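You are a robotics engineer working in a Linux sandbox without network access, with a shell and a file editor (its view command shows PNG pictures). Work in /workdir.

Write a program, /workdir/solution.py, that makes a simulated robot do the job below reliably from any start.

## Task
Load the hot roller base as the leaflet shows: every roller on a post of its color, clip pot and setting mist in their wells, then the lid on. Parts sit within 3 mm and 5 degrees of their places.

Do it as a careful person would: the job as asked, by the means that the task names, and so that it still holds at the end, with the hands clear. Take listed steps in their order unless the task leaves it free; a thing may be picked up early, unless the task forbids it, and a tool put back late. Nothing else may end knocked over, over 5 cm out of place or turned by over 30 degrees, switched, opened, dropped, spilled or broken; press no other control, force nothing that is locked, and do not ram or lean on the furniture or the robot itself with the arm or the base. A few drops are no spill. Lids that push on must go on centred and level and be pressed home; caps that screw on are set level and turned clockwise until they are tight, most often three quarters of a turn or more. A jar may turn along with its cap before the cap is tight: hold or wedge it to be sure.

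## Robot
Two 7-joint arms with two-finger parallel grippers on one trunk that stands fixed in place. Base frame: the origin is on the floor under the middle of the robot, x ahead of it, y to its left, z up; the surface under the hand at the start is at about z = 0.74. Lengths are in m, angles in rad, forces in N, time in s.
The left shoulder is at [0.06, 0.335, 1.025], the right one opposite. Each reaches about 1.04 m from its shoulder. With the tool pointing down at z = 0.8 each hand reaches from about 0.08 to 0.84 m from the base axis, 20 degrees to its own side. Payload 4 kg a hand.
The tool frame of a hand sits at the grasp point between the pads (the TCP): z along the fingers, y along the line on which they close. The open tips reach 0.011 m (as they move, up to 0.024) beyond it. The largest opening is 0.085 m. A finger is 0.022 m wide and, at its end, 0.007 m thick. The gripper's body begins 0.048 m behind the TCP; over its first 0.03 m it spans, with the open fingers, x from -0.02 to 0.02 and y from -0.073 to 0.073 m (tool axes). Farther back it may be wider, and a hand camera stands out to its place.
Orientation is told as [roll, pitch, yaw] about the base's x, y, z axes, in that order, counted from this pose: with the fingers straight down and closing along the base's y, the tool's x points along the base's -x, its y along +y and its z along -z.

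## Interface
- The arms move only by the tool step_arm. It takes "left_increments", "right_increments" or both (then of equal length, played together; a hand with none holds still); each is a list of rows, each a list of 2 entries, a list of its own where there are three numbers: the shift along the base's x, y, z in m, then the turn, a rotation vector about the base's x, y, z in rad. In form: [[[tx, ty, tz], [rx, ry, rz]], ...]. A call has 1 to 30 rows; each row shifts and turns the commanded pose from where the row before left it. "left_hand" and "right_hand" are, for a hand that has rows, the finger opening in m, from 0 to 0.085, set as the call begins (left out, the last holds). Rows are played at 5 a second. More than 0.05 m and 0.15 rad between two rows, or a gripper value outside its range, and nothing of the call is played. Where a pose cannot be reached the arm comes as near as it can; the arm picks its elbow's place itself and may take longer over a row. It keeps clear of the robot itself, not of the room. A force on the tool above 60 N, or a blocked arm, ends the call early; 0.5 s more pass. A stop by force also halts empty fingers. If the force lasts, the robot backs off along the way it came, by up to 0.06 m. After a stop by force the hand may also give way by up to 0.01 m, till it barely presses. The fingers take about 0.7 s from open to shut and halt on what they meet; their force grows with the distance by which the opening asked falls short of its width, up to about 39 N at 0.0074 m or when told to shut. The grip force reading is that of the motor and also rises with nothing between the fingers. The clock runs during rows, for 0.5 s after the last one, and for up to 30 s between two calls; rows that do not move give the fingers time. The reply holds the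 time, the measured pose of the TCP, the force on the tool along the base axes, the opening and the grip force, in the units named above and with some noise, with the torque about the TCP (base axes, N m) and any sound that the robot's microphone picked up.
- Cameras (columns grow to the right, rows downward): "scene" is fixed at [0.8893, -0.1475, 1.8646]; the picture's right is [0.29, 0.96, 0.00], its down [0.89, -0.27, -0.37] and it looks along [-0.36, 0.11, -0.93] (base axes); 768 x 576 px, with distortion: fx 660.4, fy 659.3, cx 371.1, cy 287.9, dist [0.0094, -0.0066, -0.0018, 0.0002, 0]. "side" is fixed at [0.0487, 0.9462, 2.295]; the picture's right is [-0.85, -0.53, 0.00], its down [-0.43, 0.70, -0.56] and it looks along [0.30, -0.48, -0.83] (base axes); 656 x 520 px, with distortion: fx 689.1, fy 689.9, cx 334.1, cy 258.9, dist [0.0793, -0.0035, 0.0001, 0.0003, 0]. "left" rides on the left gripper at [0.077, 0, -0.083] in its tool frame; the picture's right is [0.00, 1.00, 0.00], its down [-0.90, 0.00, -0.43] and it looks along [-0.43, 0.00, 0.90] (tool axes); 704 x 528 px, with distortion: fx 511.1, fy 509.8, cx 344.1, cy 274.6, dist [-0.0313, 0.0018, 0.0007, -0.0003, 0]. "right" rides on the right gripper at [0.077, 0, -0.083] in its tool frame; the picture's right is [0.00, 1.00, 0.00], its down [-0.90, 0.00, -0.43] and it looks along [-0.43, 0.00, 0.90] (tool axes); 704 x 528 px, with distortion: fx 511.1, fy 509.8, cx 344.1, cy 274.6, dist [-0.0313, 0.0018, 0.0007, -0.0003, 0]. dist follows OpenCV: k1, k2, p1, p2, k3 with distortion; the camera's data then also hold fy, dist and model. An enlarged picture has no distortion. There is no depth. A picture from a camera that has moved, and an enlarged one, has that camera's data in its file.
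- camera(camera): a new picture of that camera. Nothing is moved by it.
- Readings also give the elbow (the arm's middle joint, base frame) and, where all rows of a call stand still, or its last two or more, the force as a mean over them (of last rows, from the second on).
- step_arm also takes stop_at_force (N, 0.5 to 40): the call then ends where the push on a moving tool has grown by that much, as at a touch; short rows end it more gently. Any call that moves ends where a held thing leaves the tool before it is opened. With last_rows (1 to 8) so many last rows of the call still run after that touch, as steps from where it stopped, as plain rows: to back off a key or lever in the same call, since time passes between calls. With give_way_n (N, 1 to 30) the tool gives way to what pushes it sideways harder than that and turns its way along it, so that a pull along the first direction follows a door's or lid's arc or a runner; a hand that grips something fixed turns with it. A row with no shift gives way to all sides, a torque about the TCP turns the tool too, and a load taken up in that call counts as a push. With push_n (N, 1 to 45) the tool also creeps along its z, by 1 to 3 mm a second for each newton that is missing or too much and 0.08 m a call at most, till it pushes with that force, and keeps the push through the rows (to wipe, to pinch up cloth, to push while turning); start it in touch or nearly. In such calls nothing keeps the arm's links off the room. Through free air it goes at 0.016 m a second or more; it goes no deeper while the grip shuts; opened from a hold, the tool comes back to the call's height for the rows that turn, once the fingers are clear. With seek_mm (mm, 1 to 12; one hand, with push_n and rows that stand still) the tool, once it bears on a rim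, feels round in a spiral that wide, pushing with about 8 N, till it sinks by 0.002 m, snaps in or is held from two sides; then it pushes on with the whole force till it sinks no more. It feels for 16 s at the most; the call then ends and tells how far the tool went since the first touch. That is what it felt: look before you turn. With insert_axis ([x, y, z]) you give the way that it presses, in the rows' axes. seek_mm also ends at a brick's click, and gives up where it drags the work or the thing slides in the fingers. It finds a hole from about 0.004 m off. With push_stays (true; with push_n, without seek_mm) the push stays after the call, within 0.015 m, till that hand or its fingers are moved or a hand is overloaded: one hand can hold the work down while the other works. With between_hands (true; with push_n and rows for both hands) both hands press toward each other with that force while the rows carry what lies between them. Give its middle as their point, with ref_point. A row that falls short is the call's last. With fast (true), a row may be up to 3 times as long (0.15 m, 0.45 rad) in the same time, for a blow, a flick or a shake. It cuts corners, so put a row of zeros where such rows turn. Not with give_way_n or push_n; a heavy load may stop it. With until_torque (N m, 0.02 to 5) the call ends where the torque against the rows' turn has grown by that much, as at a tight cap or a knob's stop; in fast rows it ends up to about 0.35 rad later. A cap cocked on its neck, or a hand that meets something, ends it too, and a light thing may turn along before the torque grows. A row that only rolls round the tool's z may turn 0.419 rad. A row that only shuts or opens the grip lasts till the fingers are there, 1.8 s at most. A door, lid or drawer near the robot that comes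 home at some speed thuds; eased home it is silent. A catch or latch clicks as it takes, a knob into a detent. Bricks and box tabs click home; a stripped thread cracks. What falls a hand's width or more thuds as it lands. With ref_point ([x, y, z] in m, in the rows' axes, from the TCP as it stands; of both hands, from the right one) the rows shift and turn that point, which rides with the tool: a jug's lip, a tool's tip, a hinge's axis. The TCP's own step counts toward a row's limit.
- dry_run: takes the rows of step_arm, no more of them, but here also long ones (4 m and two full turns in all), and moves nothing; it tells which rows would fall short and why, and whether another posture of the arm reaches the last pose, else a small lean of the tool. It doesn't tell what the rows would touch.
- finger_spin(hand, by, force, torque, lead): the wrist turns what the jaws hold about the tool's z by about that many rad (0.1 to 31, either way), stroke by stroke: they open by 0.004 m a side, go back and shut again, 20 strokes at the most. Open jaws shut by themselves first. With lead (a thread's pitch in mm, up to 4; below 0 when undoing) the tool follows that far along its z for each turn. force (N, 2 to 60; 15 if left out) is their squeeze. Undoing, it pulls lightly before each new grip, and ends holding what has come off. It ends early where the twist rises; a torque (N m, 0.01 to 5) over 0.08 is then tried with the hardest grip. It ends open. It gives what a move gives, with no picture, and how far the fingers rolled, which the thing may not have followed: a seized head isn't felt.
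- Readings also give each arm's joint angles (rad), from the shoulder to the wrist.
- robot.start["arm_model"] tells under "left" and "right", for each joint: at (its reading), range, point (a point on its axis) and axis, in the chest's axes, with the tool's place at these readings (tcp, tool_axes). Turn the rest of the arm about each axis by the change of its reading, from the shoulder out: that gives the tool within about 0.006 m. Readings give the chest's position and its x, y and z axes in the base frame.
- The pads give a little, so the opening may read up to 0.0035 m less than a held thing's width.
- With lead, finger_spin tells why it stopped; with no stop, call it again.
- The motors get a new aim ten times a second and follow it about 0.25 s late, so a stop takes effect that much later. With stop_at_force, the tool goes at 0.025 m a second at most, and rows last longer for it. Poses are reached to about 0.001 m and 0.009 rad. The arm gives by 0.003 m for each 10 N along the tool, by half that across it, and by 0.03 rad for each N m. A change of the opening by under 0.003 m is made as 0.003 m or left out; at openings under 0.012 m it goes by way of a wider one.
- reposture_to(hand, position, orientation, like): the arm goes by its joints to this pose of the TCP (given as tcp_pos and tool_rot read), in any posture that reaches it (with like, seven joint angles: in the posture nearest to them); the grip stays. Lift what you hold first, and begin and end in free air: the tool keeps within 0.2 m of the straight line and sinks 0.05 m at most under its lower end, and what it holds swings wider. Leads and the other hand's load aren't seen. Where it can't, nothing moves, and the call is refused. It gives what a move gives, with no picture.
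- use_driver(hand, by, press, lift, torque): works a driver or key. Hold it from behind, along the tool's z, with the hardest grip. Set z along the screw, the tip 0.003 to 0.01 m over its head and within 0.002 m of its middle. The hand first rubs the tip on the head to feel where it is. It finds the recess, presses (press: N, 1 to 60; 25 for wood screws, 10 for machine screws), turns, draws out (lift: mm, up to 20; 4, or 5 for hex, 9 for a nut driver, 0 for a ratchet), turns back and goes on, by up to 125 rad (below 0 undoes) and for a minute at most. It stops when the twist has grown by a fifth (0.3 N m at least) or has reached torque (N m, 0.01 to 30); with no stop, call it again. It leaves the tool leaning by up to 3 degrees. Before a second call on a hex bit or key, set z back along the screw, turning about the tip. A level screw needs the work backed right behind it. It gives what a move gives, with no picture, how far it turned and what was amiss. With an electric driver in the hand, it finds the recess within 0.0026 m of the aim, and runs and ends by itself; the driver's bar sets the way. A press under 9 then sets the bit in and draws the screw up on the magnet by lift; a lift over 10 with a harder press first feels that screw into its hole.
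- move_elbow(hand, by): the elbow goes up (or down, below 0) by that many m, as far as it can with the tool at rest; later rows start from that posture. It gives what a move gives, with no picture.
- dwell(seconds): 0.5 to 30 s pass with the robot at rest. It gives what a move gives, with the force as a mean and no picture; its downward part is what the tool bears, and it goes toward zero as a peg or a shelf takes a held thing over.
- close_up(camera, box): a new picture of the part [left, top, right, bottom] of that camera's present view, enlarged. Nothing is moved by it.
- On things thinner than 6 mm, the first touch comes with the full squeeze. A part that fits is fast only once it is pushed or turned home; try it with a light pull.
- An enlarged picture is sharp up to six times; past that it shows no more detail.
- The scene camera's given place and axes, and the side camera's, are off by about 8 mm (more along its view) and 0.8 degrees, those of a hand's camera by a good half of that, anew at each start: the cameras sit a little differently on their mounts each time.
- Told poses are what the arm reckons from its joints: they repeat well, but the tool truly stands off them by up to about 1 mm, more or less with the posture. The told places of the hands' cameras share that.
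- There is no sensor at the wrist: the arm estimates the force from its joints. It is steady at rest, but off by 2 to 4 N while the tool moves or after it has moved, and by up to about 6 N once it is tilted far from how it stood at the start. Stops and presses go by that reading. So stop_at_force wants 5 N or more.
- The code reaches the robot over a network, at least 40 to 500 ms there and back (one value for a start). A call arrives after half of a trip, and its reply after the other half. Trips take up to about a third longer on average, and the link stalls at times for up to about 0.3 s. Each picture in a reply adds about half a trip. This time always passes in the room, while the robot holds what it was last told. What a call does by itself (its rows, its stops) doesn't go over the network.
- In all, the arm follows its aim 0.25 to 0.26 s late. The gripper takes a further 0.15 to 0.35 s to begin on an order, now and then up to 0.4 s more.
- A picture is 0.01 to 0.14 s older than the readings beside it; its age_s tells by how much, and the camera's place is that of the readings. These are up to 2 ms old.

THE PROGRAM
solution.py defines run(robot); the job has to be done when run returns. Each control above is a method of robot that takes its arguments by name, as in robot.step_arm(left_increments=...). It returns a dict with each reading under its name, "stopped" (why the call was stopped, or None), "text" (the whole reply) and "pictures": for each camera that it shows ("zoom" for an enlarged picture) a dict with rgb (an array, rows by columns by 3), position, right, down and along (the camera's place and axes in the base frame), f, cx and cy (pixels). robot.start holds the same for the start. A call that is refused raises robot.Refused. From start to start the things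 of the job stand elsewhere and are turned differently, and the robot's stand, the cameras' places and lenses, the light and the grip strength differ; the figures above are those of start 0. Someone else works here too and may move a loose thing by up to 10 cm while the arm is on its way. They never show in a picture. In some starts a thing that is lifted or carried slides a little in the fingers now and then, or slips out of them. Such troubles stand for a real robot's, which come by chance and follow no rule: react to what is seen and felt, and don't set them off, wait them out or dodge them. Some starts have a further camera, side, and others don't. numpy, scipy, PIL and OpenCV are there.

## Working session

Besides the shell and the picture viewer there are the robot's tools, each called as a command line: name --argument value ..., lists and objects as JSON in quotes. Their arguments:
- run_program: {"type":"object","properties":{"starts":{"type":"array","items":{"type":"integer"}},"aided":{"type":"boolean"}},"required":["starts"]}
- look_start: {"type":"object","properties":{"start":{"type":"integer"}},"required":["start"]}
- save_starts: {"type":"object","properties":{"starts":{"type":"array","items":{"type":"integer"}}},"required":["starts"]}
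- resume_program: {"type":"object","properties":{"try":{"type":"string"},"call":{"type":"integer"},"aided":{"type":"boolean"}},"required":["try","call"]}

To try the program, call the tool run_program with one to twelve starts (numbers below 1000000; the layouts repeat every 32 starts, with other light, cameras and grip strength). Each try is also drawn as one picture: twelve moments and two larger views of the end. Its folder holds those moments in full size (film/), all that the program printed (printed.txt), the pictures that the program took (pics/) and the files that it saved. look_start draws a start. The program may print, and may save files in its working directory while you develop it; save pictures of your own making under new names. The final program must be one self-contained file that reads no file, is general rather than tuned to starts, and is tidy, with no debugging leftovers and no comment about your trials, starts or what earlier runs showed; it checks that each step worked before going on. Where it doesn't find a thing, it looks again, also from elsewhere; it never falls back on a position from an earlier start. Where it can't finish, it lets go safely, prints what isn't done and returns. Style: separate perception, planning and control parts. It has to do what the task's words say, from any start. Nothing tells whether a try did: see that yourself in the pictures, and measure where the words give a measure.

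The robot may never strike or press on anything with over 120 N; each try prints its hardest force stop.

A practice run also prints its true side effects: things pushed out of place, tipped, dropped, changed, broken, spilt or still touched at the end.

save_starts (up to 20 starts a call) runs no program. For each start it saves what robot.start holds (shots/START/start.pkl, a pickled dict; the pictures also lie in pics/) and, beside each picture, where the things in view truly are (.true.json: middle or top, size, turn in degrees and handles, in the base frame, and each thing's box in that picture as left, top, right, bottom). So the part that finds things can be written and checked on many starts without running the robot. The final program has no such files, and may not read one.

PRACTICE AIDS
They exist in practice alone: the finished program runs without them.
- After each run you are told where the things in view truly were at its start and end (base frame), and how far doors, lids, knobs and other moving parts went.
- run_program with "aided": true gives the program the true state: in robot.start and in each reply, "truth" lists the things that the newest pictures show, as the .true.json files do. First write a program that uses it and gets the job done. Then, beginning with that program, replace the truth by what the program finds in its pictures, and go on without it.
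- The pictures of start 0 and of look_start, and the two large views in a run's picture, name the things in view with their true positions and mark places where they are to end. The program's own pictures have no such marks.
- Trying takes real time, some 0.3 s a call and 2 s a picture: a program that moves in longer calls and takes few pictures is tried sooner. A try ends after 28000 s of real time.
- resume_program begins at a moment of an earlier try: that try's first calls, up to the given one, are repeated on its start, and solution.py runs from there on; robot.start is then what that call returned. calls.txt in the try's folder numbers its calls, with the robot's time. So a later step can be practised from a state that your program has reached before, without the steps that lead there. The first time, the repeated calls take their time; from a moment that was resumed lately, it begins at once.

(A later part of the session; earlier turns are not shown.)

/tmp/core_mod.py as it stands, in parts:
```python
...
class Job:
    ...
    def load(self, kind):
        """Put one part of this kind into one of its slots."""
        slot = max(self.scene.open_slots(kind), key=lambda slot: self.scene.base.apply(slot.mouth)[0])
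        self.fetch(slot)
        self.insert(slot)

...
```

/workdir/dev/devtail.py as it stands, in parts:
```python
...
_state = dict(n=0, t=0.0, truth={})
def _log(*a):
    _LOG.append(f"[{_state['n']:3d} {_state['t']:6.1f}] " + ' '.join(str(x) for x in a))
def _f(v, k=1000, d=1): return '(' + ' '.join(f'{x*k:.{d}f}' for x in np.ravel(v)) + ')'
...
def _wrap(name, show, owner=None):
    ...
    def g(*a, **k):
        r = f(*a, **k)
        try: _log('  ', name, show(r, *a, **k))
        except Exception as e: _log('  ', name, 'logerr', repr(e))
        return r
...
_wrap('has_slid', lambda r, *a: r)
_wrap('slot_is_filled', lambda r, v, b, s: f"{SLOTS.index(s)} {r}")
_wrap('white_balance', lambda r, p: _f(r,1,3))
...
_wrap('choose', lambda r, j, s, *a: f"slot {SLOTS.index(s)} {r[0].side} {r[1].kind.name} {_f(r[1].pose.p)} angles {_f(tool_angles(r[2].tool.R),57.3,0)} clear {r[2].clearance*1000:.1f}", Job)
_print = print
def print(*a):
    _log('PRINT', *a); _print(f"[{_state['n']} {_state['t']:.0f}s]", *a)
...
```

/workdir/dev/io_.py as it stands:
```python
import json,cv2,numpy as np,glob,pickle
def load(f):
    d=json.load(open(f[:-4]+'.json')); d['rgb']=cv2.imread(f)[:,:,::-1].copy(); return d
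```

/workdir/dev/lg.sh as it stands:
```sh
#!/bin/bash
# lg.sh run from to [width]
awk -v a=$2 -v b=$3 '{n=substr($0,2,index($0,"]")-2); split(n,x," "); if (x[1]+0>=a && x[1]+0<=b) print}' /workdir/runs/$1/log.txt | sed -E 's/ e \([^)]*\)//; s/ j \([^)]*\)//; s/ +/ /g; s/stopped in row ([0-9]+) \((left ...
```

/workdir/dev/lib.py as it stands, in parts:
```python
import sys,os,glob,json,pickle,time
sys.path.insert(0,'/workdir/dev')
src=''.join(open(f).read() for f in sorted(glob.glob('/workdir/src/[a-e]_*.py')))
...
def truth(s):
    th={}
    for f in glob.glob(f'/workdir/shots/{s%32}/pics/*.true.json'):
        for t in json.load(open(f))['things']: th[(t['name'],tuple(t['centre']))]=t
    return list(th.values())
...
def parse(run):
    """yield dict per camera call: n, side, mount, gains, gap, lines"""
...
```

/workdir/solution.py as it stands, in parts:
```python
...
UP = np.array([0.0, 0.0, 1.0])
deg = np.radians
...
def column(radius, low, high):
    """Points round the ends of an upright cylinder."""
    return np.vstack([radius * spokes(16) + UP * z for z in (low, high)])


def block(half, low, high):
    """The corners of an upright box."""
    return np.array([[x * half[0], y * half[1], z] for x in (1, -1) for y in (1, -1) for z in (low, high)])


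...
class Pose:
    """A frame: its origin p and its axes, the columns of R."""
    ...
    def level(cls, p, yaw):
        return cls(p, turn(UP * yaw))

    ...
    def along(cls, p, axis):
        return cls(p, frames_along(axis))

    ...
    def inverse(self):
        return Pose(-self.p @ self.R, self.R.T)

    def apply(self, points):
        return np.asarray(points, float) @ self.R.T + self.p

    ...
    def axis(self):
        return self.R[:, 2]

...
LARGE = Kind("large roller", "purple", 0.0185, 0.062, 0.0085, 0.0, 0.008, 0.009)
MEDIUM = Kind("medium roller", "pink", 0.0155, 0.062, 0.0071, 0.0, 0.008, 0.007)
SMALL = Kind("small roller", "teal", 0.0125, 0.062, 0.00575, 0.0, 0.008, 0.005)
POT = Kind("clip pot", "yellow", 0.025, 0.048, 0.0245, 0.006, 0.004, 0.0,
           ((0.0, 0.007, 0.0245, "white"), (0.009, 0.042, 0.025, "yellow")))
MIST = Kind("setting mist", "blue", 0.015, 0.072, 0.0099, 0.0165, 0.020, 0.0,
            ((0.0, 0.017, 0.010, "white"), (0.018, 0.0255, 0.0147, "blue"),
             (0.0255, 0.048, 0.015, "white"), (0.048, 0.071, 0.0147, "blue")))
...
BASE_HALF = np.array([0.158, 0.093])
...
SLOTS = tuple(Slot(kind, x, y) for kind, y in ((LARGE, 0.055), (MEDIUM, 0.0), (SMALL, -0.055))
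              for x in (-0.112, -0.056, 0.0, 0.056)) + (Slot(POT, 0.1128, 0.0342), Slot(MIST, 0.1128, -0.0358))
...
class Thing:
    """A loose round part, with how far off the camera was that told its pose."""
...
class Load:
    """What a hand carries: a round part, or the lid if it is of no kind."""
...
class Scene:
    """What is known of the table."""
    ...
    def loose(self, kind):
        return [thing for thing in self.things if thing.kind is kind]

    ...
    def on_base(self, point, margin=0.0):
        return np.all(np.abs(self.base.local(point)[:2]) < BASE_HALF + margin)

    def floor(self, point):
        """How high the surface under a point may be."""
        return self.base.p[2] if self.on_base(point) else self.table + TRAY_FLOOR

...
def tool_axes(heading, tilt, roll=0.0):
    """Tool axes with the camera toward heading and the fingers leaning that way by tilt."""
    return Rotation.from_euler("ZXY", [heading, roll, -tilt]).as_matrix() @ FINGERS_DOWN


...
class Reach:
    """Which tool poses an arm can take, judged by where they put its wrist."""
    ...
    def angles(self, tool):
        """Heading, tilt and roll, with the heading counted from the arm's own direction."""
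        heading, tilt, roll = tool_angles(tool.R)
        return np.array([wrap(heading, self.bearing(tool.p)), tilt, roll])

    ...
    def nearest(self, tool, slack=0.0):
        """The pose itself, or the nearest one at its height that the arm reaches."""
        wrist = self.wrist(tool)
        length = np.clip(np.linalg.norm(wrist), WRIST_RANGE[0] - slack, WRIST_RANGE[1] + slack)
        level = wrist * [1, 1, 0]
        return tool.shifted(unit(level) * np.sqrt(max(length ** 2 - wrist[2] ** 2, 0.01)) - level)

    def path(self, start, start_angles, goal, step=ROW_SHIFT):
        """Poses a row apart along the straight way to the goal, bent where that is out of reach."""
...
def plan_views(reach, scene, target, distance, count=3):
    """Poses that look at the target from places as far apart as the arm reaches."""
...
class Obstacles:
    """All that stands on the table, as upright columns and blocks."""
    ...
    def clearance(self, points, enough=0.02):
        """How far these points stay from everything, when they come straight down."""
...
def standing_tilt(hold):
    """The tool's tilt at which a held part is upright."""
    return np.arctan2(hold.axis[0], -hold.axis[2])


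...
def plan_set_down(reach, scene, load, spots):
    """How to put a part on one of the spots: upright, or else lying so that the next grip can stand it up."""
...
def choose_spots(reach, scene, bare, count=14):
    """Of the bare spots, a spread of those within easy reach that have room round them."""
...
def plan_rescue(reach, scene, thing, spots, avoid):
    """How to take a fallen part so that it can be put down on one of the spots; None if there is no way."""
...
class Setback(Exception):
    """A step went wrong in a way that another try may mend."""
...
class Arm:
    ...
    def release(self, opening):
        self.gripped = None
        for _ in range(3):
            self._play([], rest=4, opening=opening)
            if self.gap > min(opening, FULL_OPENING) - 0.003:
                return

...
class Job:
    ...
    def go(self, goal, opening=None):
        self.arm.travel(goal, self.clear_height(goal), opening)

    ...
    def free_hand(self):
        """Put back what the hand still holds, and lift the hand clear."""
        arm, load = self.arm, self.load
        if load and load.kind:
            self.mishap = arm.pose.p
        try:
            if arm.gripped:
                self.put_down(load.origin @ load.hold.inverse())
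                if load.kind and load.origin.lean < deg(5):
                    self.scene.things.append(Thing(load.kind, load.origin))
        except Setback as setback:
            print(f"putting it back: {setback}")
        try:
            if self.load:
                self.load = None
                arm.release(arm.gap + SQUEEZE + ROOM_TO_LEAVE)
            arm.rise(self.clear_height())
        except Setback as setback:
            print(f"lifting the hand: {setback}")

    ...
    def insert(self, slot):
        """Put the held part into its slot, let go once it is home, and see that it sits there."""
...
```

```bash
cd /workdir; python3 - <<'E'
import sys; sys.path.insert(0,'/workdir/dev'); from ed import *
sub(E,'''                if load.kind and load.origin.lean < deg(5):
''','''                if load.kind:
''')
sub('dev/devtail.py','''_print = print''','''_wrap('find_patches', lambda r, v, s, k: f"{k.colour} {' '.join(_f(p,1000,0) for p in r)}" if r else 1/0)
_wrap('locate_part', lambda r, v, s, k, p: f"{k.name} near {_f(p,1000,0)} -> " + ('None' if r is None else f"mid {_f(r.middle)} ax {_f(r.pose.axis,1,2)}"))
_wrap('shares', lambda r, *a: _f(r,1,2), Silhouettes)
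_wrap('dot_contrast', lambda r, *a: f'{r:.2f}')
_wrap('lies_as_known', lambda r, *a: r)
_wrap('choose_spots', lambda r, re, s, b: f'{len(r)} of {len(b)}')
_wrap('plan_rescue', lambda r, re, s, t, *a: 'None' if r is None else f"{_f(r.tool.p)} angles {_f(re.angles(r.tool),57.3,0)} w {r.width*1000:.0f} clear {r.clearance*1000:.1f} stand {57.3*standing_tilt(r.tool.inverse()@t.pose):.0f}")
_wrap('plan_set_down', lambda r, re, s, l, *a: 'None' if r is None else f"{_f(r.tool.p)} angles {_f(re.angles(r.tool),57.3,0)} clear {r.clearance*1000:.1f} ax {_f((r.tool@l.hold).axis,1,2)}")
_print = print''')
sub('dev/devtail.py','''        except Exception as e: _log''','''        except ZeroDivisionError: pass
        except Exception as e: _log''')
sub('dev/devtail.py','''_wrap('slot_is_filled', lambda r, v, b, s: f"{SLOTS.index(s)} {r}")''','''_wrap('slot_is_filled', lambda r, v, b, s: f"{SLOTS.index(s)} {r}" if r is not (s in _state['job'].scene.filled) or sys._getframe(2).f_code.co_name=='insert' else 1/0)
_init = Job.__init__
def _new_init(s, r): _state['job'] = s; _init(s, r)
Job.__init__ = _new_init''')
E
cat > dev/drophook.py <<'E'

# ---- development: drop parts on purpose ----
_insert = Job.insert
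_dropped = set()
def _drop_insert(job, slot):
    arm, scene, kind = job.arm, job.scene, slot.kind
    rng = _state.setdefault('rng', np.random.default_rng(int(abs(arm.robot.start['left_joint angles'][1]) * 1e5) + SEED))
    key = SLOTS.index(slot)
    if key not in _dropped:
        _dropped.add(key)
        if rng.random() < (0.95 if kind.cap else P_DROP):
            a, b = arm.pose.p, scene.base.apply(slot.seat)
            u = rng.choice([0, rng.random(), 1], p=[0.3, 0.35, 0.35])
            p = a + u * (b - a) + rng.normal(size=3) * 0.015
            h, t, r = arm.angles
            job.go(arm.reach.nearest(Pose([p[0], p[1], a[2]], tool_axes(h + rng.normal() * 0.3, t + rng.uniform(-0.3, 0.4), rng.uniform(-0.25, 0.25)))))
            arm.release(arm.gripped + 0.006)
            _log('DROP', kind.name, _f(arm.pose.p))
            raise Setback('DROPPED')
    return _insert(job, slot)
Job.insert = _drop_insert
SEED, P_DROP = 0, 0.3
E
cat > build.sh <<'E'
#!/bin/bash
cd /workdir
case "$1" in
  dev) cat src/[a-e]_*.py dev/devtail.py > solution.py;;
  "") cat src/[a-e]_*.py > solution.py;;
  *) cat src/[a-e]_*.py dev/devtail.py dev/$1hook.py > solution.py;;
esac
python3 -c "import ast,sys; ast.parse(open('solution.py').read()); print(len(open('solution.py').readlines()),'lines')"
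python3 -m pyflakes solution.py 2>/dev/null
E
./build.sh drop
cat > dev/r1.py <<'E'
import sys; sys.path.insert(0,'/workdir/dev')
from lib import *
NAME={'large hot roller':LARGE,'medium hot roller':MEDIUM,'small hot roller':SMALL,'clip pot':POT,'setting mist':MIST}
def scene_of(s):
    sc=Scene()
    for t in truth(s):
        c=np.array(t['centre'])
        if t['name'] in NAME: k=NAME[t['name']]; sc.things.append(Thing(k,Pose(c+UP*k.height/2)))
        elif 'lid' in t['name']: sc.lid=Pose.level(c+UP*0.054,deg(t['yaw']))
        else: sc.base=Pose.level([*c[:2],0.786],deg(t['yaw']))
    sc.back=max(p[0] for p in [*sc.base.apply(block(BASE_HALF,0,0)),*(t.pose.p for t in sc.things)])
    return sc
if __name__=='__main__':
  reach=Reach(np.array([0.06,0.335,1.025])); rng=np.random.default_rng(int(sys.argv[1]) if len(sys.argv)>1 else 0)
  for i in range(24):
    s=i%16; sc=scene_of(s); nk=rng.integers(0,14); slot=SLOTS[nk]; k=slot.kind
    for sl in SLOTS[:nk]: sc.filled.add(sl); sc.things.remove(sc.loose(sl.kind)[0])
    t=sc.loose(k)[0]; sc.things.remove(t)
    for _ in range(3000):
        a=rng.uniform(0,7); ax=np.array([np.cos(a),np.sin(a),0]) if i%8!=7 else -UP
        m=(t.pose.p if i%2 else sc.base.p)+rng.normal(size=3)*0.05; m[2]=sc.floor(m)+(k.radius if i%8!=7 else k.height/2)
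        th=Thing(k,Pose.along(m+ax*k.height/2,ax))
        pts=np.vstack([th.pose.apply(column(k.radius,-z,-z)) for z in np.linspace(0,k.height,7)]); pts[:,2]=np.maximum(pts[:,2],sc.floor(m)+0.003)
        if Obstacles(sc).clearance(pts)>0: break
    else: continue
    sc.things.append(th); t0=time.time()
    bare=[np.array([x,y,0.744]) for x in np.arange(0.36,0.7,0.02) for y in np.arange(0,0.5,0.02) if x<0.44 or 0.5<x]
    spots=choose_spots(reach,sc,bare); p=plan_rescue(reach,sc,th,spots,[]); txt=''
    if p:
        sc.things.remove(th); ld=Load(k,p.tool.inverse()@th.pose,th.pose); q=plan_set_down(reach,sc,ld,spots)
        txt=f"pick {np.degrees(reach.angles(p.tool)).round()} w{p.width*1000:.0f} c{p.clearance*1000:.1f} down {q.tool.p.round(2)} {np.degrees(reach.angles(q.tool)).round()} c{q.clearance*1000:.0f} ax {(q.tool@ld.hold).axis.round(1)}"
    print(s,k.name[:5],'B' if sc.on_base(m) else 'T',m[:2].round(2),ax.round(1),len(spots),len(plan_views(reach,sc,m,0.29)),txt,f'{time.time()-t0:.1f}s')
E
python3 dev/r1.py
```

```text
2275 lines
0 small T [0.59 0.06] [ 1.  -0.1  0. ] 14 3 pick [ -3. -15. -11.] w25 c8.5 down [0.61 0.26 0.8 ] [-56.  75.  -0.] c20 ax [-0. -0.  1.] 0.3s
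1 small T [0.44 0.41] [ 0.9 -0.4  0. ] 9 3 pick [-26. -15.  -0.] w25 c10.6 down [0.63 0.48 0.8 ] [-20.  75.  -0.] c20 ax [-0.  0.  1.] 0.2s
2 large B [0.54 0.01] [0.8 0.6 0. ] 10 3 pick [-51.  20.   0.] w62 c4.7 down [0.64 0.44 0.77] [-70.  25.   0.] c20 ax [ 0.9  0.3 -0. ] 0.4s
3 large T [0.46 0.41] [ 0.8 -0.6  0. ] 5 3 pick [-34. -25.  11.] w37 c7.1 down [0.39 0.02 0.78] [15. 65. -0.] c20 ax [0. 0. 1.] 0.3s
4 setti B [ 0.47 -0.14] [ 1.  -0.3  0. ] 14 3 pick [-15.   0.  -0.] w30 c7.0 down [0.54 0.13 0.77] [-23.  -0.   0.] c20 ax [ 0.9 -0.4 -0. ] 0.4s
5 small T [0.63 0.39] [ 0.3 -1.   0. ] 14 3 pick [-73. -20.   0.] w25 c14.0 down [0.61 0.23 0.78] [-58.  70.  -0.] c20 ax [ 0. -0.  1.] 0.4s
6 small B [ 0.72 -0.09] [0.3 1.  0. ] 14 3  0.1s
7 mediu T [0.49 0.26] [-0. -0. -1.] 12 3 pick [-112.  -20.    0.] w31 c20.0 down [0.62 0.48 0.77] [-20.  70.   0.] c20 ax [ 0.9 -0.3  0. ] 1.0s
8 small B [0.58 0.25] [ 0. -1.  0.] 14 3 pick [-90.   5.  -0.] w25 c7.0 down [0.62 0.48 0.77] [14.  5.  0.] c20 ax [ 1.   0.2 -0. ] 0.4s
9 mediu T [0.55 0.23] [-0.9 -0.4  0. ] 11 3 pick [-66.   5.   0.] w62 c6.8 down [ 0.4  -0.    0.76] [36. 25.  0.] c20 ax [ 0.6 -0.8 -0. ] 0.4s
10 large T [ 0.48 -0.14] [0.9 0.4 0. ] 10 3 pick [-64.  -0.   0.] w62 c11.3 down [0.62 0.14 0.77] [-100.   25.    0.] c20 ax [ 1.  -0.2  0. ] 0.4s
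11 large T [0.66 0.31] [ 0.9 -0.4  0. ] 3 3 pick [-115.   -0.    0.] w62 c8.0 down [0.42 0.2  0.77] [-67.  25.   0.] c16 ax [0.9 0.4 0. ] 0.3s
12 mediu B [0.61 0.07] [1.  0.1 0. ] 11 3 pick [  7.  -0. -11.] w31 c7.0 down [0.66 0.49 0.77] [14. -0.  0.] c20 ax [1.  0.2 0. ] 0.4s
13 small T [0.6  0.33] [0.7 0.7 0. ] 14 3 pick [ 43. -20.  -0.] w25 c20.0 down [0.56 0.07 0.8 ] [-75.  70.   0.] c20 ax [0. 0. 1.] 0.3s
14 small B [ 0.66 -0.02] [0.8 0.6 0. ] 14 3  0.1s
15 small T [0.64 0.32] [-0. -0. -1.] 14 3 pick [112. -20.   0.] w25 c11.6 down [0.56 0.06 0.77] [ 6. 70.  0.] c20 ax [1.  0.1 0. ] 1.0s
0 large B [ 0.62 -0.06] [-0.6 -0.8  0. ] 10 3 pick [-35.   5.   0.] w62 c7.8 down [0.54 0.48 0.77] [97. 25.  0.] c20 ax [ 1.   0.1 -0. ] 0.3s
1 small T [0.6  0.35] [-0.4  0.9  0. ] 10 3 pick [-65.  65.   0.] w25 c20.0 down [0.57 0.48 0.79] [ 16. -25.  -0.] c20 ax [0. 0. 1.] 0.3s
2 large B [ 0.4  -0.09] [0.1 1.  0. ] 12 3 pick [-3. -0.  0.] w62 c8.7 down [0.64 0.44 0.77] [-70.  25.   0.] c20 ax [ 0.9  0.3 -0. ] 0.4s
3 large T [0.76 0.33] [-0.9 -0.5  0. ] 7 3 pick [-58.  10.   0.] w62 c20.0 down [0.4  0.02 0.77] [38. 25.  0.] c20 ax [ 0.6 -0.8  0. ] 0.3s
4 small T [ 0.37 -0.1 ] [-0.9  0.4  0. ] 14 3 pick [-25.  65.   0.] w25 c16.8 down [0.55 0.48 0.79] [ 17. -25.  -0.] c20 ax [ 0. -0.  1.] 0.4s
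5 mediu T [0.61 0.28] [-0.4 -0.9  0. ] 12 3 pick [-114.  -35.    0.] w31 c20.0 down [0.61 0.18 0.8 ] [19. 55. -0.] c20 ax [-0. -0.  1.] 0.5s
6 mediu B [ 0.78 -0.02] [-0.4  0.9  0. ] 14 3  0.2s
7 setti T [0.58 0.11] [-0. -0. -1.] 14 3 pick [ 90. -20.   0.] w30 c16.8 down [0.62 0.22 0.77] [23. 70.  0.] c20 ax [0.9 0.4 0. ] 1.0s
```

run_program --starts '[32,33,35,38,41,43]' --aided true

```text
start 32: the program ran to its end; ended at 430 s after 241 calls; force stops 0; side effects: none; picture: runs/013_start32/film.png
truly, at the start (base frame, m): hot roller base middle [0.518, -0.037, 0.787], turned -32.0 degrees; large hot roller middle [0.587, 0.286, 0.775], turned -90.0 degrees; large hot roller middle [0.527, 0.409, 0.775], turned -153.0 degrees; large hot roller middle [0.566, 0.164, 0.771], turned -171.0 degrees; large hot roller middle [0.587, 0.402, 0.775], turned -90.0 degrees; medium hot roller middle [0.647, 0.344, 0.775], turned -90.0 degrees; medium hot roller middle [0.45, 0.213, 0.771], turned 92.0 degrees; medium hot roller middle [0.455, 0.328, 0.771], turned 1.0 degrees; medium hot roller middle [0.587, 0.228, 0.775], turned -90.0 degrees; small hot roller middle [0.57, 0.335, 0.775], turned -34.0 degrees; small hot roller middle [0.647, 0.402, 0.775], turned -90.0 degrees; small hot roller middle [0.435, 0.431, 0.771], turned -164.0 degrees; small hot roller middle [0.683, 0.161, 0.771], turned 33.0 degrees; clip pot middle [0.71, 0.411, 0.768], turned -19.0 degrees; setting mist middle [0.738, 0.208, 0.78], turned 26.0 degrees; roller set lid middle [0.608, -0.381, 0.794], turned -86.0 degrees
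truly, at the end (base frame, m): hot roller base middle [0.518, -0.037, 0.787], turned -32.0 degrees; large hot roller middle [0.587, 0.286, 0.775], turned -90.0 degrees; large hot roller middle [0.595, -0.022, 0.817], turned 141.0 degrees; large hot roller middle [0.548, 0.009, 0.817], turned 169.0 degrees; large hot roller middle [0.45, -0.251, 0.759], turned 91.0 degrees; medium hot roller middle [0.647, 0.344, 0.775], turned -90.0 degrees; medium hot roller middle [0.45, 0.213, 0.771], turned 92.0 degrees; medium hot roller middle [0.455, 0.328, 0.771], turned 1.0 degrees; medium hot roller middle [0.587, 0.228, 0.775], turned -90.0 degrees; small hot roller middle [0.57, 0.335, 0.775], turned -34.0 degrees; small hot roller middle [0.647, 0.402, 0.775], turned -90.0 degrees; small hot roller middle [0.435, 0.431, 0.771], turned -164.0 degrees; small hot roller middle [0.683, 0.161, 0.771], turned 33.0 degrees; clip pot middle [0.71, 0.411, 0.768], turned -19.0 degrees; setting mist middle [0.738, 0.208, 0.78], turned 26.0 degrees; roller set lid middle [0.608, -0.381, 0.794], turned -86.0 degrees
[46 87s] the large roller: DROPPED; trying again
[108 164s] the large roller: DROPPED; trying again
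[198 352s] the large roller: the hand cannot get at a fallen part; trying again
[205 366s] the large roller: the left arm fell short of a pose; trying again
[212 379s] the large roller: the left arm fell short of a pose; trying again
[219 391s] the large roller: the left arm fell short of a pose; trying again
[226 404s] the large roller: the left arm fell short of a pose; trying again
[233 416s] the large roller: the left arm fell short of a pose; trying again
[240 429s] the large roller: the left arm fell short of a pose; trying again
[240 429s] Giving up: the large roller did not work out.
[241 430s] Parking: the left arm fell short of a pose.
[241 430s] Not done: 2 x large roller, 4 x medium roller, 4 x small roller, 1 x clip pot, 1 x setting mist, lid
calls 241 sim 430 cpu 29

start 33: the program ran to its end; ended at 1811 s after 878 calls; force stops 0; side effects: none; picture: runs/013_start33/film.png
truly, at the start (base frame, m): hot roller base middle [0.552, 0.051, 0.787], turned 159.0 degrees; large hot roller middle [0.439, 0.401, 0.771], turned 68.0 degrees; large hot roller middle [0.527, 0.444, 0.775], turned -90.0 degrees; large hot roller middle [0.619, 0.328, 0.775], turned 176.0 degrees; large hot roller middle [0.587, 0.502, 0.775], turned -90.0 degrees; medium hot roller middle [0.647, 0.444, 0.775], turned -90.0 degrees; medium hot roller middle [0.527, 0.328, 0.775], turned -90.0 degrees; medium hot roller middle [0.428, 0.537, 0.771], turned -3.0 degrees; medium hot roller middle [0.431, 0.321, 0.771], turned 32.0 degrees; small hot roller middle [0.422, 0.474, 0.771], turned 76.0 degrees; small hot roller middle [0.611, 0.4, 0.775], turned 159.0 degrees; small hot roller middle [0.548, 0.396, 0.775], turned -11.0 degrees; small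 hot roller middle [0.728, 0.511, 0.775], turned -18.0 degrees; clip pot middle [0.708, 0.435, 0.768], turned 171.0 degrees; setting mist middle [0.605, 0.258, 0.776], turned -115.0 degrees; roller set lid middle [0.559, -0.313, 0.794], turned -3.0 degrees
truly, at the end (base frame, m): hot roller base middle [0.552, 0.051, 0.787], turned 159.0 degrees; large hot roller middle [0.45, 0.257, 0.771], turned -145.0 degrees; large hot roller middle [0.533, 0.0, 0.817], turned -104.0 degrees; large hot roller middle [0.585, -0.02, 0.817], turned 173.0 degrees; large hot roller middle [0.637, -0.041, 0.817], turned -141.0 degrees; medium hot roller middle [0.647, 0.444, 0.775], turned -90.0 degrees; medium hot roller middle [0.527, 0.328, 0.775], turned -90.0 degrees; medium hot roller middle [0.428, 0.537, 0.771], turned -3.0 degrees; medium hot roller middle [0.431, 0.321, 0.771], turned 32.0 degrees; small hot roller middle [0.422, 0.474, 0.771], turned 76.0 degrees; small hot roller middle [0.611, 0.4, 0.775], turned 159.0 degrees; small hot roller middle [0.548, 0.396, 0.775], turned -11.0 degrees; small hot roller middle [0.728, 0.511, 0.775], turned -18.0 degrees; clip pot middle [0.708, 0.435, 0.768], turned 171.0 degrees; setting mist middle [0.605, 0.258, 0.776], turned -115.0 degrees; roller set lid middle [0.559, -0.313, 0.794], turned -3.0 degrees
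[113 184s] the large roller: DROPPED; trying again
[199 373s] the large roller: a fallen part has rolled on; trying again
[333 652s] the large roller: the fallen parts will not stand; trying again
[474 946s] the large roller: the fallen parts will not stand; trying again
[609 1233s] the large roller: the fallen parts will not stand; trying again
[736 1495s] the large roller: the fallen parts will not stand; trying again
[872 1785s] the large roller: the fallen parts will not stand; trying again
[877 1799s] the large roller: the left arm fell short of a pose; trying again
[877 1799s] Giving up: the large roller did not work out.
[878 1811s] Not done: 1 x large roller, 4 x medium roller, 4 x small roller, 1 x clip pot, 1 x setting mist, lid
calls 878 sim 1811 cpu 157

start 35: the program ran to its end; ended at 902 s after 407 calls; force stops 0; side effects: none; picture: runs/013_start35/film.png
truly, at the start (base frame, m): hot roller base middle [0.585, 0.12, 0.787], turned -90.0 degrees; large hot roller middle [0.445, 0.378, 0.771], turned 172.0 degrees; large hot roller middle [0.584, 0.469, 0.775], turned 93.0 degrees; large hot roller middle [0.682, 0.317, 0.771], turned -163.0 degrees; large hot roller middle [0.587, 0.552, 0.775], turned -90.0 degrees; medium hot roller middle [0.487, 0.323, 0.771], turned -2.0 degrees; medium hot roller middle [0.528, 0.393, 0.775], turned 167.0 degrees; medium hot roller middle [0.447, 0.579, 0.771], turned 147.0 degrees; medium hot roller middle [0.587, 0.378, 0.775], turned -90.0 degrees; small hot roller middle [0.452, 0.475, 0.771], turned -139.0 degrees; small hot roller middle [0.686, 0.424, 0.775], turned 84.0 degrees; small hot roller middle [0.526, 0.567, 0.775], turned 120.0 degrees; small hot roller middle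 [0.692, 0.368, 0.775], turned 8.0 degrees; clip pot middle [0.673, 0.559, 0.768], turned -172.0 degrees; setting mist middle [0.734, 0.451, 0.78], turned -173.0 degrees; roller set lid middle [0.572, -0.228, 0.794], turned 91.0 degrees
truly, at the end (base frame, m): hot roller base middle [0.585, 0.12, 0.787], turned -90.0 degrees; large hot roller middle [0.641, 0.12, 0.817], turned -72.0 degrees; large hot roller middle [0.641, 0.176, 0.817], turned 13.0 degrees; large hot roller middle [0.603, 0.083, 0.804], turned -116.0 degrees; large hot roller middle [0.641, 0.232, 0.817], turned -122.0 degrees; medium hot roller middle [0.487, 0.323, 0.771], turned -2.0 degrees; medium hot roller middle [0.528, 0.393, 0.775], turned 167.0 degrees; medium hot roller middle [0.446, 0.579, 0.771], turned 148.0 degrees; medium hot roller middle [0.587, 0.378, 0.775], turned -90.0 degrees; small hot roller middle [0.439, 0.27, 0.771], turned 164.0 degrees; small hot roller middle [0.686, 0.424, 0.775], turned 84.0 degrees; small hot roller middle [0.526, 0.567, 0.775], turned 120.0 degrees; small hot roller middle [0.692, 0.368, 0.775], turned 8.0 degrees; clip pot middle [0.673, 0.559, 0.768], turned -172.0 degrees; setting mist middle [0.734, 0.451, 0.78], turned -173.0 degrees; roller set lid middle [0.572, -0.228, 0.794], turned 91.0 degrees
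[92 164s] the large roller: DROPPED; trying again
[223 465s] the large roller: the fallen parts will not stand; trying again
[242 510s] the large roller: the left arm fell short of a pose; trying again
[250 528s] the large roller: the left arm fell short of a pose; trying again
[278 604s] the large roller: the left arm fell short of a pose; trying again
[322 690s] the large roller: DROPPED; trying again
[334 717s] the large roller: the hand cannot get at a fallen part; trying again
[347 751s] the large roller: the hand cannot get at a fallen part; trying again
[358 779s] the large roller: the hand cannot get at a fallen part; trying again
[371 811s] the large roller: the hand cannot get at a fallen part; trying again
[382 839s] the large roller: the hand cannot get at a fallen part; trying again
[395 871s] the large roller: the hand cannot get at a fallen part; trying again
[406 899s] the large roller: the hand cannot get at a fallen part; trying again
[406 899s] Giving up: the large roller did not work out.
[407 902s] Not done: 1 x large roller, 4 x medium roller, 4 x small roller, 1 x clip pot, 1 x setting mist, lid
calls 407 sim 902 cpu 79

start 38: the program ran to its end; ended at 1689 s after 1008 calls; force stops 0; side effects: none; picture: runs/013_start38/film.png
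truly, at the start (base frame, m): hot roller base middle [0.689, -0.057, 0.787], turned 76.0 degrees; large hot roller middle [0.687, 0.286, 0.775], turned -90.0 degrees; large hot roller middle [0.52, 0.368, 0.771], turned 66.0 degrees; large hot roller middle [0.739, 0.163, 0.771], turned -79.0 degrees; large hot roller middle [0.546, 0.285, 0.771], turned 118.0 degrees; medium hot roller middle [0.747, 0.344, 0.775], turned -90.0 degrees; medium hot roller middle [0.627, 0.228, 0.775], turned -90.0 degrees; medium hot roller middle [0.522, 0.208, 0.771], turned 39.0 degrees; medium hot roller middle [0.625, 0.383, 0.775], turned -117.0 degrees; small hot roller middle [0.642, 0.329, 0.775], turned 5.0 degrees; small hot roller middle [0.829, 0.162, 0.771], turned 8.0 degrees; small hot roller middle [0.679, 0.373, 0.775], turned -25.0 degrees; small hot roller middle [0.74, 0.256, 0.775], turned -81.0 degrees; clip pot middle [0.75, 0.411, 0.768], turned -54.0 degrees; setting mist middle [0.832, 0.303, 0.78], turned 36.0 degrees; roller set lid middle [0.644, -0.356, 0.794], turned 3.0 degrees
truly, at the end (base frame, m): hot roller base middle [0.689, -0.057, 0.787], turned 76.0 degrees; large hot roller middle [0.636, -0.044, 0.817], turned -151.0 degrees; large hot roller middle [0.609, -0.153, 0.817], turned -5.0 degrees; large hot roller middle [0.65, 0.011, 0.817], turned -93.0 degrees; large hot roller middle [0.623, -0.099, 0.817], turned 61.0 degrees; medium hot roller middle [0.689, -0.057, 0.817], turned -102.0 degrees; medium hot roller middle [0.676, -0.112, 0.817], turned 173.0 degrees; medium hot roller middle [0.703, -0.003, 0.817], turned 41.0 degrees; medium hot roller middle [0.663, -0.165, 0.817], turned -126.0 degrees; small hot roller middle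 [0.73, -0.125, 0.817], turned -13.0 degrees; small hot roller middle [0.716, -0.179, 0.817], turned -45.0 degrees; small hot roller middle [0.743, -0.07, 0.817], turned -34.0 degrees; small hot roller middle [0.756, -0.015, 0.817], turned -98.0 degrees; clip pot middle [0.683, 0.061, 0.798], turned 95.0 degrees; setting mist middle [0.753, 0.044, 0.81], turned -130.0 degrees; roller set lid middle [0.689, -0.055, 0.828], turned 76.0 degrees
[138 199s] the medium roller: DROPPED; trying again
[208 311s] the medium roller: DROPPED; trying again
[378 538s] the small roller: DROPPED; trying again
[468 716s] the small roller: none is to be found; trying again
[479 747s] the small roller: the hand cannot get at a fallen part; trying again
[491 774s] the small roller: a fallen part has rolled on; trying again
[550 867s] the clip pot: DROPPED; trying again
[564 897s] the clip pot: a fallen part has rolled on; trying again
[651 1063s] the clip pot: there is no room to put a fallen part down; trying again
[662 1080s] the clip pot: a fallen part has rolled on; trying again
[770 1257s] the setting mist: DROPPED; trying again
[796 1310s] the setting mist: the left arm fell short of a pose; trying again
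[816 1354s] the setting mist: a fallen part has rolled on; trying again
[868 1459s] the setting mist: none is to be had; trying again
[897 1509s] the setting mist: none is to be had; trying again
[1008 1689s] The base is loaded and the lid is on.
calls 1008 sim 1689 cpu 152

start 41: the program ran to its end; ended at 1481 s after 760 calls; force stops 0; side effects: none; picture: runs/013_start41/film.png
truly, at the start (base frame, m): hot roller base middle [0.63, 0.024, 0.787], turned -91.0 degrees; large hot roller middle [0.478, 0.472, 0.771], turned 73.0 degrees; large hot roller middle [0.565, 0.464, 0.775], turned 122.0 degrees; large hot roller middle [0.643, 0.336, 0.775], turned 61.0 degrees; large hot roller middle [0.637, 0.452, 0.775], turned -90.0 degrees; medium hot roller middle [0.738, 0.289, 0.775], turned 47.0 degrees; medium hot roller middle [0.577, 0.278, 0.775], turned -90.0 degrees; medium hot roller middle [0.51, 0.379, 0.771], turned -14.0 degrees; medium hot roller middle [0.472, 0.278, 0.771], turned 161.0 degrees; small hot roller middle [0.576, 0.352, 0.775], turned 103.0 degrees; small hot roller middle [0.74, 0.471, 0.775], turned 157.0 degrees; small hot roller middle [0.637, 0.394, 0.775], turned -90.0 degrees; small hot roller middle [0.772, 0.207, 0.771], turned 177.0 degrees; clip pot middle [0.778, 0.366, 0.768], turned -41.0 degrees; setting mist middle [0.615, 0.218, 0.776], turned -104.0 degrees; roller set lid middle [0.598, -0.329, 0.794], turned -161.0 degrees
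truly, at the end (base frame, m): hot roller base middle [0.63, 0.024, 0.787], turned -91.0 degrees; large hot roller middle [0.687, 0.135, 0.817], turned 38.0 degrees; large hot roller middle [0.685, 0.023, 0.817], turned 126.0 degrees; large hot roller middle [0.684, -0.033, 0.817], turned 41.0 degrees; large hot roller middle [0.686, 0.079, 0.817], turned -148.0 degrees; medium hot roller middle [0.63, 0.024, 0.817], turned 11.0 degrees; medium hot roller middle [0.632, 0.136, 0.817], turned -103.0 degrees; medium hot roller middle [0.631, 0.08, 0.817], turned -17.0 degrees; medium hot roller middle [0.628, -0.033, 0.817], turned -109.0 degrees; small hot roller middle [0.575, 0.025, 0.817], turned 58.0 degrees; small hot roller middle [0.576, 0.081, 0.817], turned 159.0 degrees; small hot roller middle [0.576, 0.137, 0.817], turned -118.0 degrees; small hot roller middle [0.574, -0.031, 0.817], turned 142.0 degrees; clip pot middle [0.752, 0.029, 0.764], turned -38.0 degrees; setting mist middle [0.615, 0.218, 0.776], turned -104.0 degrees; roller set lid middle [0.598, -0.329, 0.794], turned -161.0 degrees
[53 107s] the large roller: DROPPED; trying again
[70 144s] the large roller: the left arm fell short of a pose; trying again
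[94 204s] the large roller: the left arm fell short of a pose; trying again
[101 218s] the large roller: the left arm fell short of a pose; trying again
[118 263s] the large roller: the left arm fell short of a pose; trying again
[137 310s] the large roller: a fallen part has rolled on; trying again
[155 359s] the large roller: the fingers did not close on it; trying again
[264 572s] the large roller: DROPPED; trying again
[343 700s] the medium roller: DROPPED; trying again
[359 737s] the medium roller: the left arm fell short of a pose; trying again
[366 750s] the medium roller: the left arm fell short of a pose; trying again
[426 869s] the medium roller: DROPPED; trying again
[675 1282s] the clip pot: DROPPED; trying again
[695 1325s] the clip pot: the hand cannot get at a fallen part; trying again
[716 1374s] the clip pot: the hand cannot get at a fallen part; trying again
[735 1418s] the clip pot: the hand cannot get at a fallen part; trying again
[756 1468s] the clip pot: the right arm fell short of a pose; trying again
[757 1469s] the clip pot: the right arm fell short of a pose; trying again
[758 1470s] the clip pot: the right arm fell short of a pose; trying again
[759 1471s] the clip pot: the right arm fell short of a pose; trying again
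[759 1471s] Giving up: the clip pot did not work out.
[760 1480s] Not done: 1 x clip pot, 1 x setting mist, lid
calls 760 sim 1480 cpu 98

start 43: the program ran to its end; ended at 358 s after 153 calls; force stops 0; side effects: none; picture: runs/013_start43/film.png
truly, at the start (base frame, m): hot roller base middle [0.519, 0.098, 0.787], turned -133.0 degrees; large hot roller middle [0.519, 0.383, 0.775], turned -84.0 degrees; large hot roller middle [0.527, 0.444, 0.775], turned -90.0 degrees; large hot roller middle [0.647, 0.328, 0.775], turned -90.0 degrees; large hot roller middle [0.467, 0.493, 0.771], turned 92.0 degrees; medium hot roller middle [0.657, 0.385, 0.775], turned -105.0 degrees; medium hot roller middle [0.527, 0.328, 0.775], turned -90.0 degrees; medium hot roller middle [0.527, 0.502, 0.775], turned -90.0 degrees; medium hot roller middle [0.581, 0.363, 0.775], turned -9.0 degrees; small hot roller middle [0.446, 0.423, 0.771], turned -175.0 degrees; small hot roller middle [0.644, 0.479, 0.775], turned -93.0 degrees; small hot roller middle [0.443, 0.314, 0.771], turned 171.0 degrees; small hot roller middle [0.741, 0.499, 0.775], turned -123.0 degrees; clip pot middle [0.732, 0.43, 0.768], turned -96.0 degrees; setting mist middle [0.739, 0.342, 0.78], turned -33.0 degrees; roller set lid middle [0.535, -0.274, 0.794], turned -72.0 degrees
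truly, at the end (base frame, m): hot roller base middle [0.519, 0.098, 0.787], turned -133.0 degrees; large hot roller middle [0.519, 0.383, 0.775], turned -84.0 degrees; large hot roller middle [0.527, 0.444, 0.775], turned -90.0 degrees; large hot roller middle [0.647, 0.328, 0.775], turned -90.0 degrees; large hot roller middle [0.437, 0.246, 0.759], turned -168.0 degrees; medium hot roller middle [0.657, 0.385, 0.775], turned -105.0 degrees; medium hot roller middle [0.527, 0.328, 0.775], turned -90.0 degrees; medium hot roller middle [0.527, 0.502, 0.775], turned -90.0 degrees; medium hot roller middle [0.581, 0.363, 0.775], turned -9.0 degrees; small hot roller middle [0.446, 0.423, 0.771], turned -175.0 degrees; small hot roller middle [0.644, 0.479, 0.775], turned -93.0 degrees; small hot roller middle [0.443, 0.314, 0.771], turned 171.0 degrees; small hot roller middle [0.741, 0.499, 0.775], turned -123.0 degrees; clip pot middle [0.732, 0.43, 0.768], turned -96.0 degrees; setting mist middle [0.739, 0.342, 0.78], turned -33.0 degrees; roller set lid middle [0.535, -0.274, 0.794], turned -72.0 degrees
[46 96s] the large roller: DROPPED; trying again
[98 227s] the large roller: the hand cannot get at a fallen part; trying again
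[107 249s] the large roller: the right arm fell short of a pose; trying again
[116 270s] the large roller: the right arm fell short of a pose; trying again
[125 291s] the large roller: the right arm fell short of a pose; trying again
[134 312s] the large roller: the right arm fell short of a pose; trying again
[143 334s] the large roller: the right arm fell short of a pose; trying again
[152 356s] the large roller: the right arm fell short of a pose; trying again
[152 356s] Giving up: the large roller did not work out.
[153 358s] Parking: the right arm fell short of a pose.
[153 358s] Not done: 4 x large roller, 4 x medium roller, 4 x small roller, 1 x clip pot, 1 x setting mist, lid
calls 153 sim 358 cpu 28
```

```bash
cd /workdir; cat > dev/ev.sh <<'E'
#!/bin/bash
# ev.sh run from to : recovery events only
dev/lg.sh $1 $2 $3 ${4:-135} | grep -E "PRINT|DROP|TRUTH|locate_part|shares|dot_con|plan_rescue|plan_set_down|choose_spots|lies_as|REFUSED|Error|short|find_patches" | sed -E 's/^\[ ?([0-9]+) [0-9.]+\]/\1/; s/ hot roller| roller//; s/TRUTH/T/'
E
chmod +x dev/ev.sh; dev/ev.sh 013_start33 113 260 | head -70
```

```text
113 DROP large (483.8 7.1 927.1)
113 PRINT the large: DROPPED; trying again
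116 T large [0.555, -0.17, 0.759] yaw -8.0 tilt 90
120 find_patches purple (555 -176 759)
122 find_patches purple (555 -176 759)
128 dot_contrast 0.32
128 dot_contrast 0.00
128 shares (0.89 0.00)
128 locate_part large near (555 -176 759) -> mid (554.4 -171.0 759.4) ax (0.14 0.99 0.02)
130 find_patches pink (620 641 756)
136 dot_contrast 0.00
136 dot_contrast -0.21
136 shares (-0.05 0.19)
136 locate_part medium near (620 641 756) -> None
144 choose_spots 4 of 25
144 plan_set_down (557.0 501.4 772.5) angles (-99 6 0) clear 20.0 ax (0.15 0.99 -0.00)
144 plan_rescue (557.5 -149.3 769.5) angles (-98 5 0) w 37 clear 19.9 stand -84
147 shares (0.95 0.00)
147 lies_as_known True
151 plan_set_down (557.6 501.6 772.6) angles (-99 6 0) clear 20.0 ax (0.15 0.99 0.00)
159 T large [0.557, 0.48, 0.762] yaw -9.0 tilt 90
159 find_patches purple (557 479 759)
165 dot_contrast 0.29
165 dot_contrast -0.11
165 shares (0.99 0.00)
165 locate_part large near (557 479 759) -> mid (556.7 478.5 762.3) ax (0.16 0.99 0.01)
167 choose_spots 2 of 17
167 plan_set_down None
167 plan_set_down (649.3 191.5 772.5) angles (-14 -1 -0) clear 19.7 ax (0.97 -0.24 0.00)
167 plan_rescue (560.0 499.2 772.3) angles (81 0 -0) w 37 clear 12.1 stand 89
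170 shares (1.00 0.00)
170 lies_as_known True
174 plan_set_down (649.1 191.5 772.2) angles (-14 -1 0) clear 19.6 ax (0.97 -0.24 0.00)
182 T large [0.63, 0.197, 0.759] yaw -104.0 tilt 90
186 find_patches purple (630 195 759)
186 find_patches purple (628 196 759)
186 find_patches purple (615 188 759)
188 find_patches purple (630 196 759)
194 dot_contrast 0.00
194 dot_contrast 0.14
194 shares (0.97 0.02)
194 locate_part large near (630 196 759) -> mid (629.3 195.6 758.9) ax (0.97 -0.23 0.01)
196 choose_spots 1 of 7
196 plan_set_down None
196 plan_set_down (471.3 250.2 772.5) angles (-12 -0 0) clear 15.6 ax (0.98 -0.20 -0.00)
196 plan_rescue (649.8 190.8 768.8) angles (-13 -0 0) w 37 clear 19.1 stand 90
199 T large [0.699, 0.164, 0.759] yaw -134.0 tilt 90
199 lies_as_known False
199 PRINT the large: a fallen part has rolled on; trying again
206 find_patches purple (698 162 759)
206 find_patches purple (698 164 759)
206 find_patches purple (702 142 759)
208 find_patches purple (700 162 759)
214 dot_contrast 0.00
214 dot_contrast 0.14
214 shares (0.95 0.00)
214 locate_part large near (700 162 759) -> mid (698.6 162.8 758.8) ax (0.72 -0.69 0.00)
216 choose_spots 3 of 18
216 plan_set_down (552.4 480.0 772.5) angles (39 -0 0) clear 20.0 ax (0.77 0.63 0.00)
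216 plan_rescue (699.3 162.1 768.6) angles (-44 -0 0) w 37 clear 13.8 stand 90
219 shares (0.98 0.00)
219 lies_as_known True
223 plan_set_down (551.6 480.3 773.4) angles (39 -0 0) clear 20.0 ax (0.77 0.64 0.00)
231 T large [0.551, 0.482, 0.763] yaw -51.0 tilt 90
231 find_patches purple (551 480 759)
237 dot_contrast 0.24
237 dot_contrast 0.00
237 shares (1.00 0.00)
237 locate_part large near (551 480 759) -> mid (550.8 480.3 762.2) ax (0.77 0.63 0.02)
239 choose_spots 1 of 11
```

```bash
cd /workdir; dev/lg.sh 013_start33 113 142 | grep note_things | cut -c1-50 | tr '\n' ' '; echo; for a in "32 199 206" "33 873 877" "35 238 250" "41 66 70" "41 356 359" "41 752 757" "43 103 108" "38 792 796"; do set -- $a; echo "== $a"; awk -v a=$2 -v b=$3 '{n=substr($0,2,index($0,"]")-2); split(n,x," "); if (x[1]+0>=a && x[1]+0<=b) print}' runs/013_start$1/log.txt | grep -E "\] [lr] e|plan_set|plan_resc|repost|REFUS" | sed -E 's/ f \([^)]*\)//; s/ +/ /g' | tail -4| cut -c1-300; done
```

```text
[122 203.2] note_things shown 0 known 03411 [128 216.1] note_things shown 0 known 03411 [128 216.1] note_things shown 0 known 03411 [128 216.1] note_things shown 0 known 03411 [130 222.0] note_things shown 8 known 13411 [136 233.9] note_things shown 0 known 13411 [136 233.9] note_things shown 3 known 13411 [136 233.9] note_things shown 1 known 13411 [138 240.0] note_things shown 5 known 13411 [140 243.3] note_things shown 0 known 13411 [142 247.8] note_things shown 5 known 14411 
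== 32 199 206
[201 359.6] l e (-0.3 0.4 1.1) 11 (514.3 -122.1 930.1) gap 0.0588 j (-0.1 1.4 -1.5 1.2 0.4 1.1 1.3) 
[203 362.7] l e (-0.0 -0.0 0.7) 11 (432.4 -226.1 980.2) gap 0.0588 j (0.7 0.7 -0.6 1.3 0.5 0.9 -0.3) 
[205 366.5] l e (10.7 2.3 5.6) 11 (316.2 -258.4 934.9) gap 0.0588 j (1.6 0.9 0.1 1.3 1.0 1.1 -2.0) left hand out of reach, approached as far as the arm can: row 10 (row 10: the arm would meet the other arm; short by 0.012 m and 0.105 rad)
[206 369.2] l e (-0.2 0.2 -0.6) 10 (431.5 -224.7 1049.7) gap 0.0584 j (0.6 0.7 -0.9 1.1 0.7 1.1 -0.4) 
== 33 873 877
[873 1792.5] l e (-0.7 -0.1 -1.5) 26 (509.5 -20.4 1020.0) gap 0.0453 j (1.0 0.7 0.7 1.0 2.9 -1.5 -1.5) 
[875 1796.3] l e (-0.6 0.1 -1.3) 14 (585.5 31.4 1034.8) gap 0.0453 j (0.9 0.8 1.0 0.9 2.5 -1.6 -2.8) 
[877 1798.9] l e (-7.4 -58.5 6.9) 14 (586.9 64.0 1029.4) gap 0.0453 j (0.9 1.1 1.9 0.9 1.8 -2.0 -3.1) left hand out of reach, approached as far as the arm can: row 5 (row 5: joint 6, 7 at its end (1 is at the shoulder); short by 0.003 m and 0.052 rad)
== 35 238 250
[247 521.1] l e (0.0 0.0 0.0) 2 (601.0 498.8 771.3) gap 0.0245 j (2.5 -1.4 1.9 0.9 1.1 1.8 -0.4) 
[248 523.2] l e (0.0 0.0 -0.2) 4 (601.0 498.8 771.1) gap 0.0337 j (2.5 -1.4 1.9 0.9 1.1 1.8 -0.4) 
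[249 525.0] l e (-1.1 -0.5 0.2) 5 (599.9 498.3 900.2) gap 0.0337 j (2.5 -1.3 1.8 0.7 1.0 2.0 -0.4) 
[250 528.3] l e (1.3 -0.5 -24.3) 5 (587.6 493.9 1015.3) gap 0.0337 j (2.8 -1.0 3.0 0.5 0.1 2.1 0.0) left hand out of reach, approached as far as the arm can: row 4 (row 4: joint 6 at its end (1 is at the shoulder); short by 0.024 m and 0.0 rad)
== 41 66 70
[ 68 139.1] l e (0.0 -1.0 1.7) 5 (606.5 107.2 810.8) gap 0.0619 j (3.0 -1.1 2.0 1.3 1.0 1.3 0.5) 
[ 69 140.8] l e (-0.3 -0.8 1.6) 5 (606.2 107.4 900.1) gap 0.0619 j (3.0 -1.0 1.9 1.2 1.0 1.4 0.5) 
[ 69 140.8] plan_set_down (449.7 -16.8 767.8) angles (39 25 0) clear 20.0 ax (0.62 -0.78 0.00)
[ 70 144.4] l e (58.1 44.4 2.3) 19 (507.9 27.3 900.9) gap 0.0619 j (3.1 -1.1 1.6 1.7 1.4 1.4 -1.5) left hand out of reach, approached as far as the arm can: row 12 (row 12: joint 1 at its end (1 is at the shoulder); short by 0.006 m and 0.052 rad)
== 41 356 359
[357 732.3] l e (-0.6 0.7 0.4) 5 (608.6 114.3 848.9) gap 0.0308 j (3.1 -1.0 2.2 1.2 0.8 1.3 -1.4) 
[358 734.0] l e (-0.2 0.5 0.2) 5 (609.0 114.1 932.4) gap 0.0308 j (3.1 -0.9 2.1 1.1 0.8 1.4 -1.3) 
[358 734.0] plan_set_down (389.0 26.2 806.6) angles (-43 1 0) clear 20.0 ax (0.00 0.00 1.00)
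[359 736.9] l e (10.2 5.9 0.9) 11 (399.7 30.6 933.2) gap 0.0308 j (3.1 -1.0 1.6 1.7 1.0 1.5 -0.9) left hand out of reach, approached as far as the arm can: row 10 (row 10: joint 1 at its end (1 is at the shoulder); short by 0.012 m and 0.07 rad)
== 41 752 757
[752 1461.8] r e (0.4 0.6 0.6) 15 (467.9 263.7 927.0) gap 0.0851 j (1.3 1.1 -0.1 0.8 -2.1 -1.4 1.3) 
[754 1465.1] r e (0.8 0.5 0.5) 11 (586.3 204.5 977.0) gap 0.0851 j (0.5 1.0 -1.0 0.9 -2.2 -1.1 2.7) 
[756 1467.7] r e (-35.7 68.6 30.5) 11 (611.3 156.2 956.7) gap 0.0851 j (0.1 1.4 -1.7 1.2 -1.7 -1.1 3.1) right hand out of reach, approached as far as the arm can: row 5 (row 5: joint 7 at its end (1 is at the shoulder); short by 0.011 m and 0.105 rad)
[757 1468.7] r e (0.2 0.2 -60.9) 4 (611.5 156.4 979.4) gap 0.0851 j (0.1 1.4 -1.9 1.2 -1.6 -1.3 3.1) right hand out of reach, approached as far as the arm can: row 1 (row 1: joint 7 at its end (1 is at the shoulder); short by 0.005 m and 0.0 rad)
== 43 103 108
[103 240.3] r e (-1.0 1.1 1.4) 15 (461.1 159.8 1022.8) gap 0.0852 j (0.8 1.0 -1.0 0.5 0.9 1.9 1.2) 
[105 245.0] r e (-0.6 2.1 2.1) 13 (420.4 222.7 1051.9) gap 0.0852 j (0.5 0.7 -1.0 1.2 0.8 1.1 -0.5) 
[107 249.0] r e (9.3 -1.1 11.5) 11 (303.2 250.7 940.1) gap 0.0852 j (1.6 0.8 0.1 1.3 1.0 1.2 -2.1) right hand out of reach, approached as far as the arm can: row 10 (row 10: the arm would meet the other arm; short by 0.014 m and 0.105 rad)
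[108 252.4] r e (0.4 -0.2 -0.4) 12 (576.3 36.7 1021.6) gap 0.0852 j (0.5 0.9 -0.2 0.5 -0.0 1.7 -1.4) 
== 38 792 796
[794 1305.9] l e (-0.1 0.1 0.7) 7 (793.1 175.2 899.5) gap 0.0326 j (2.9 -1.1 2.3 1.8 2.6 0.9 -2.2) 
[794 1305.9] plan_set_down (449.6 -22.2 782.3) angles (-43 -25 0) clear 20.0 ax (0.00 -0.00 1.00)
[795 1307.2] l e (0.0 -0.8 1.0) 2 (793.2 174.3 908.6) gap 0.03 j (2.9 -1.0 2.3 1.8 2.5 0.9 -2.2) 
[796 1310.5] l e (111.6 64.1 1.3) 15 (561.2 41.6 908.7) gap 0.03 j (3.1 -1.2 1.6 1.3 1.3 1.6 -0.8) left hand out of reach, approached as far as the arm can: row 10 (row 10: joint 1 at its end (1 is at the shoulder); short by 0.016 m and 0.07 rad)
```

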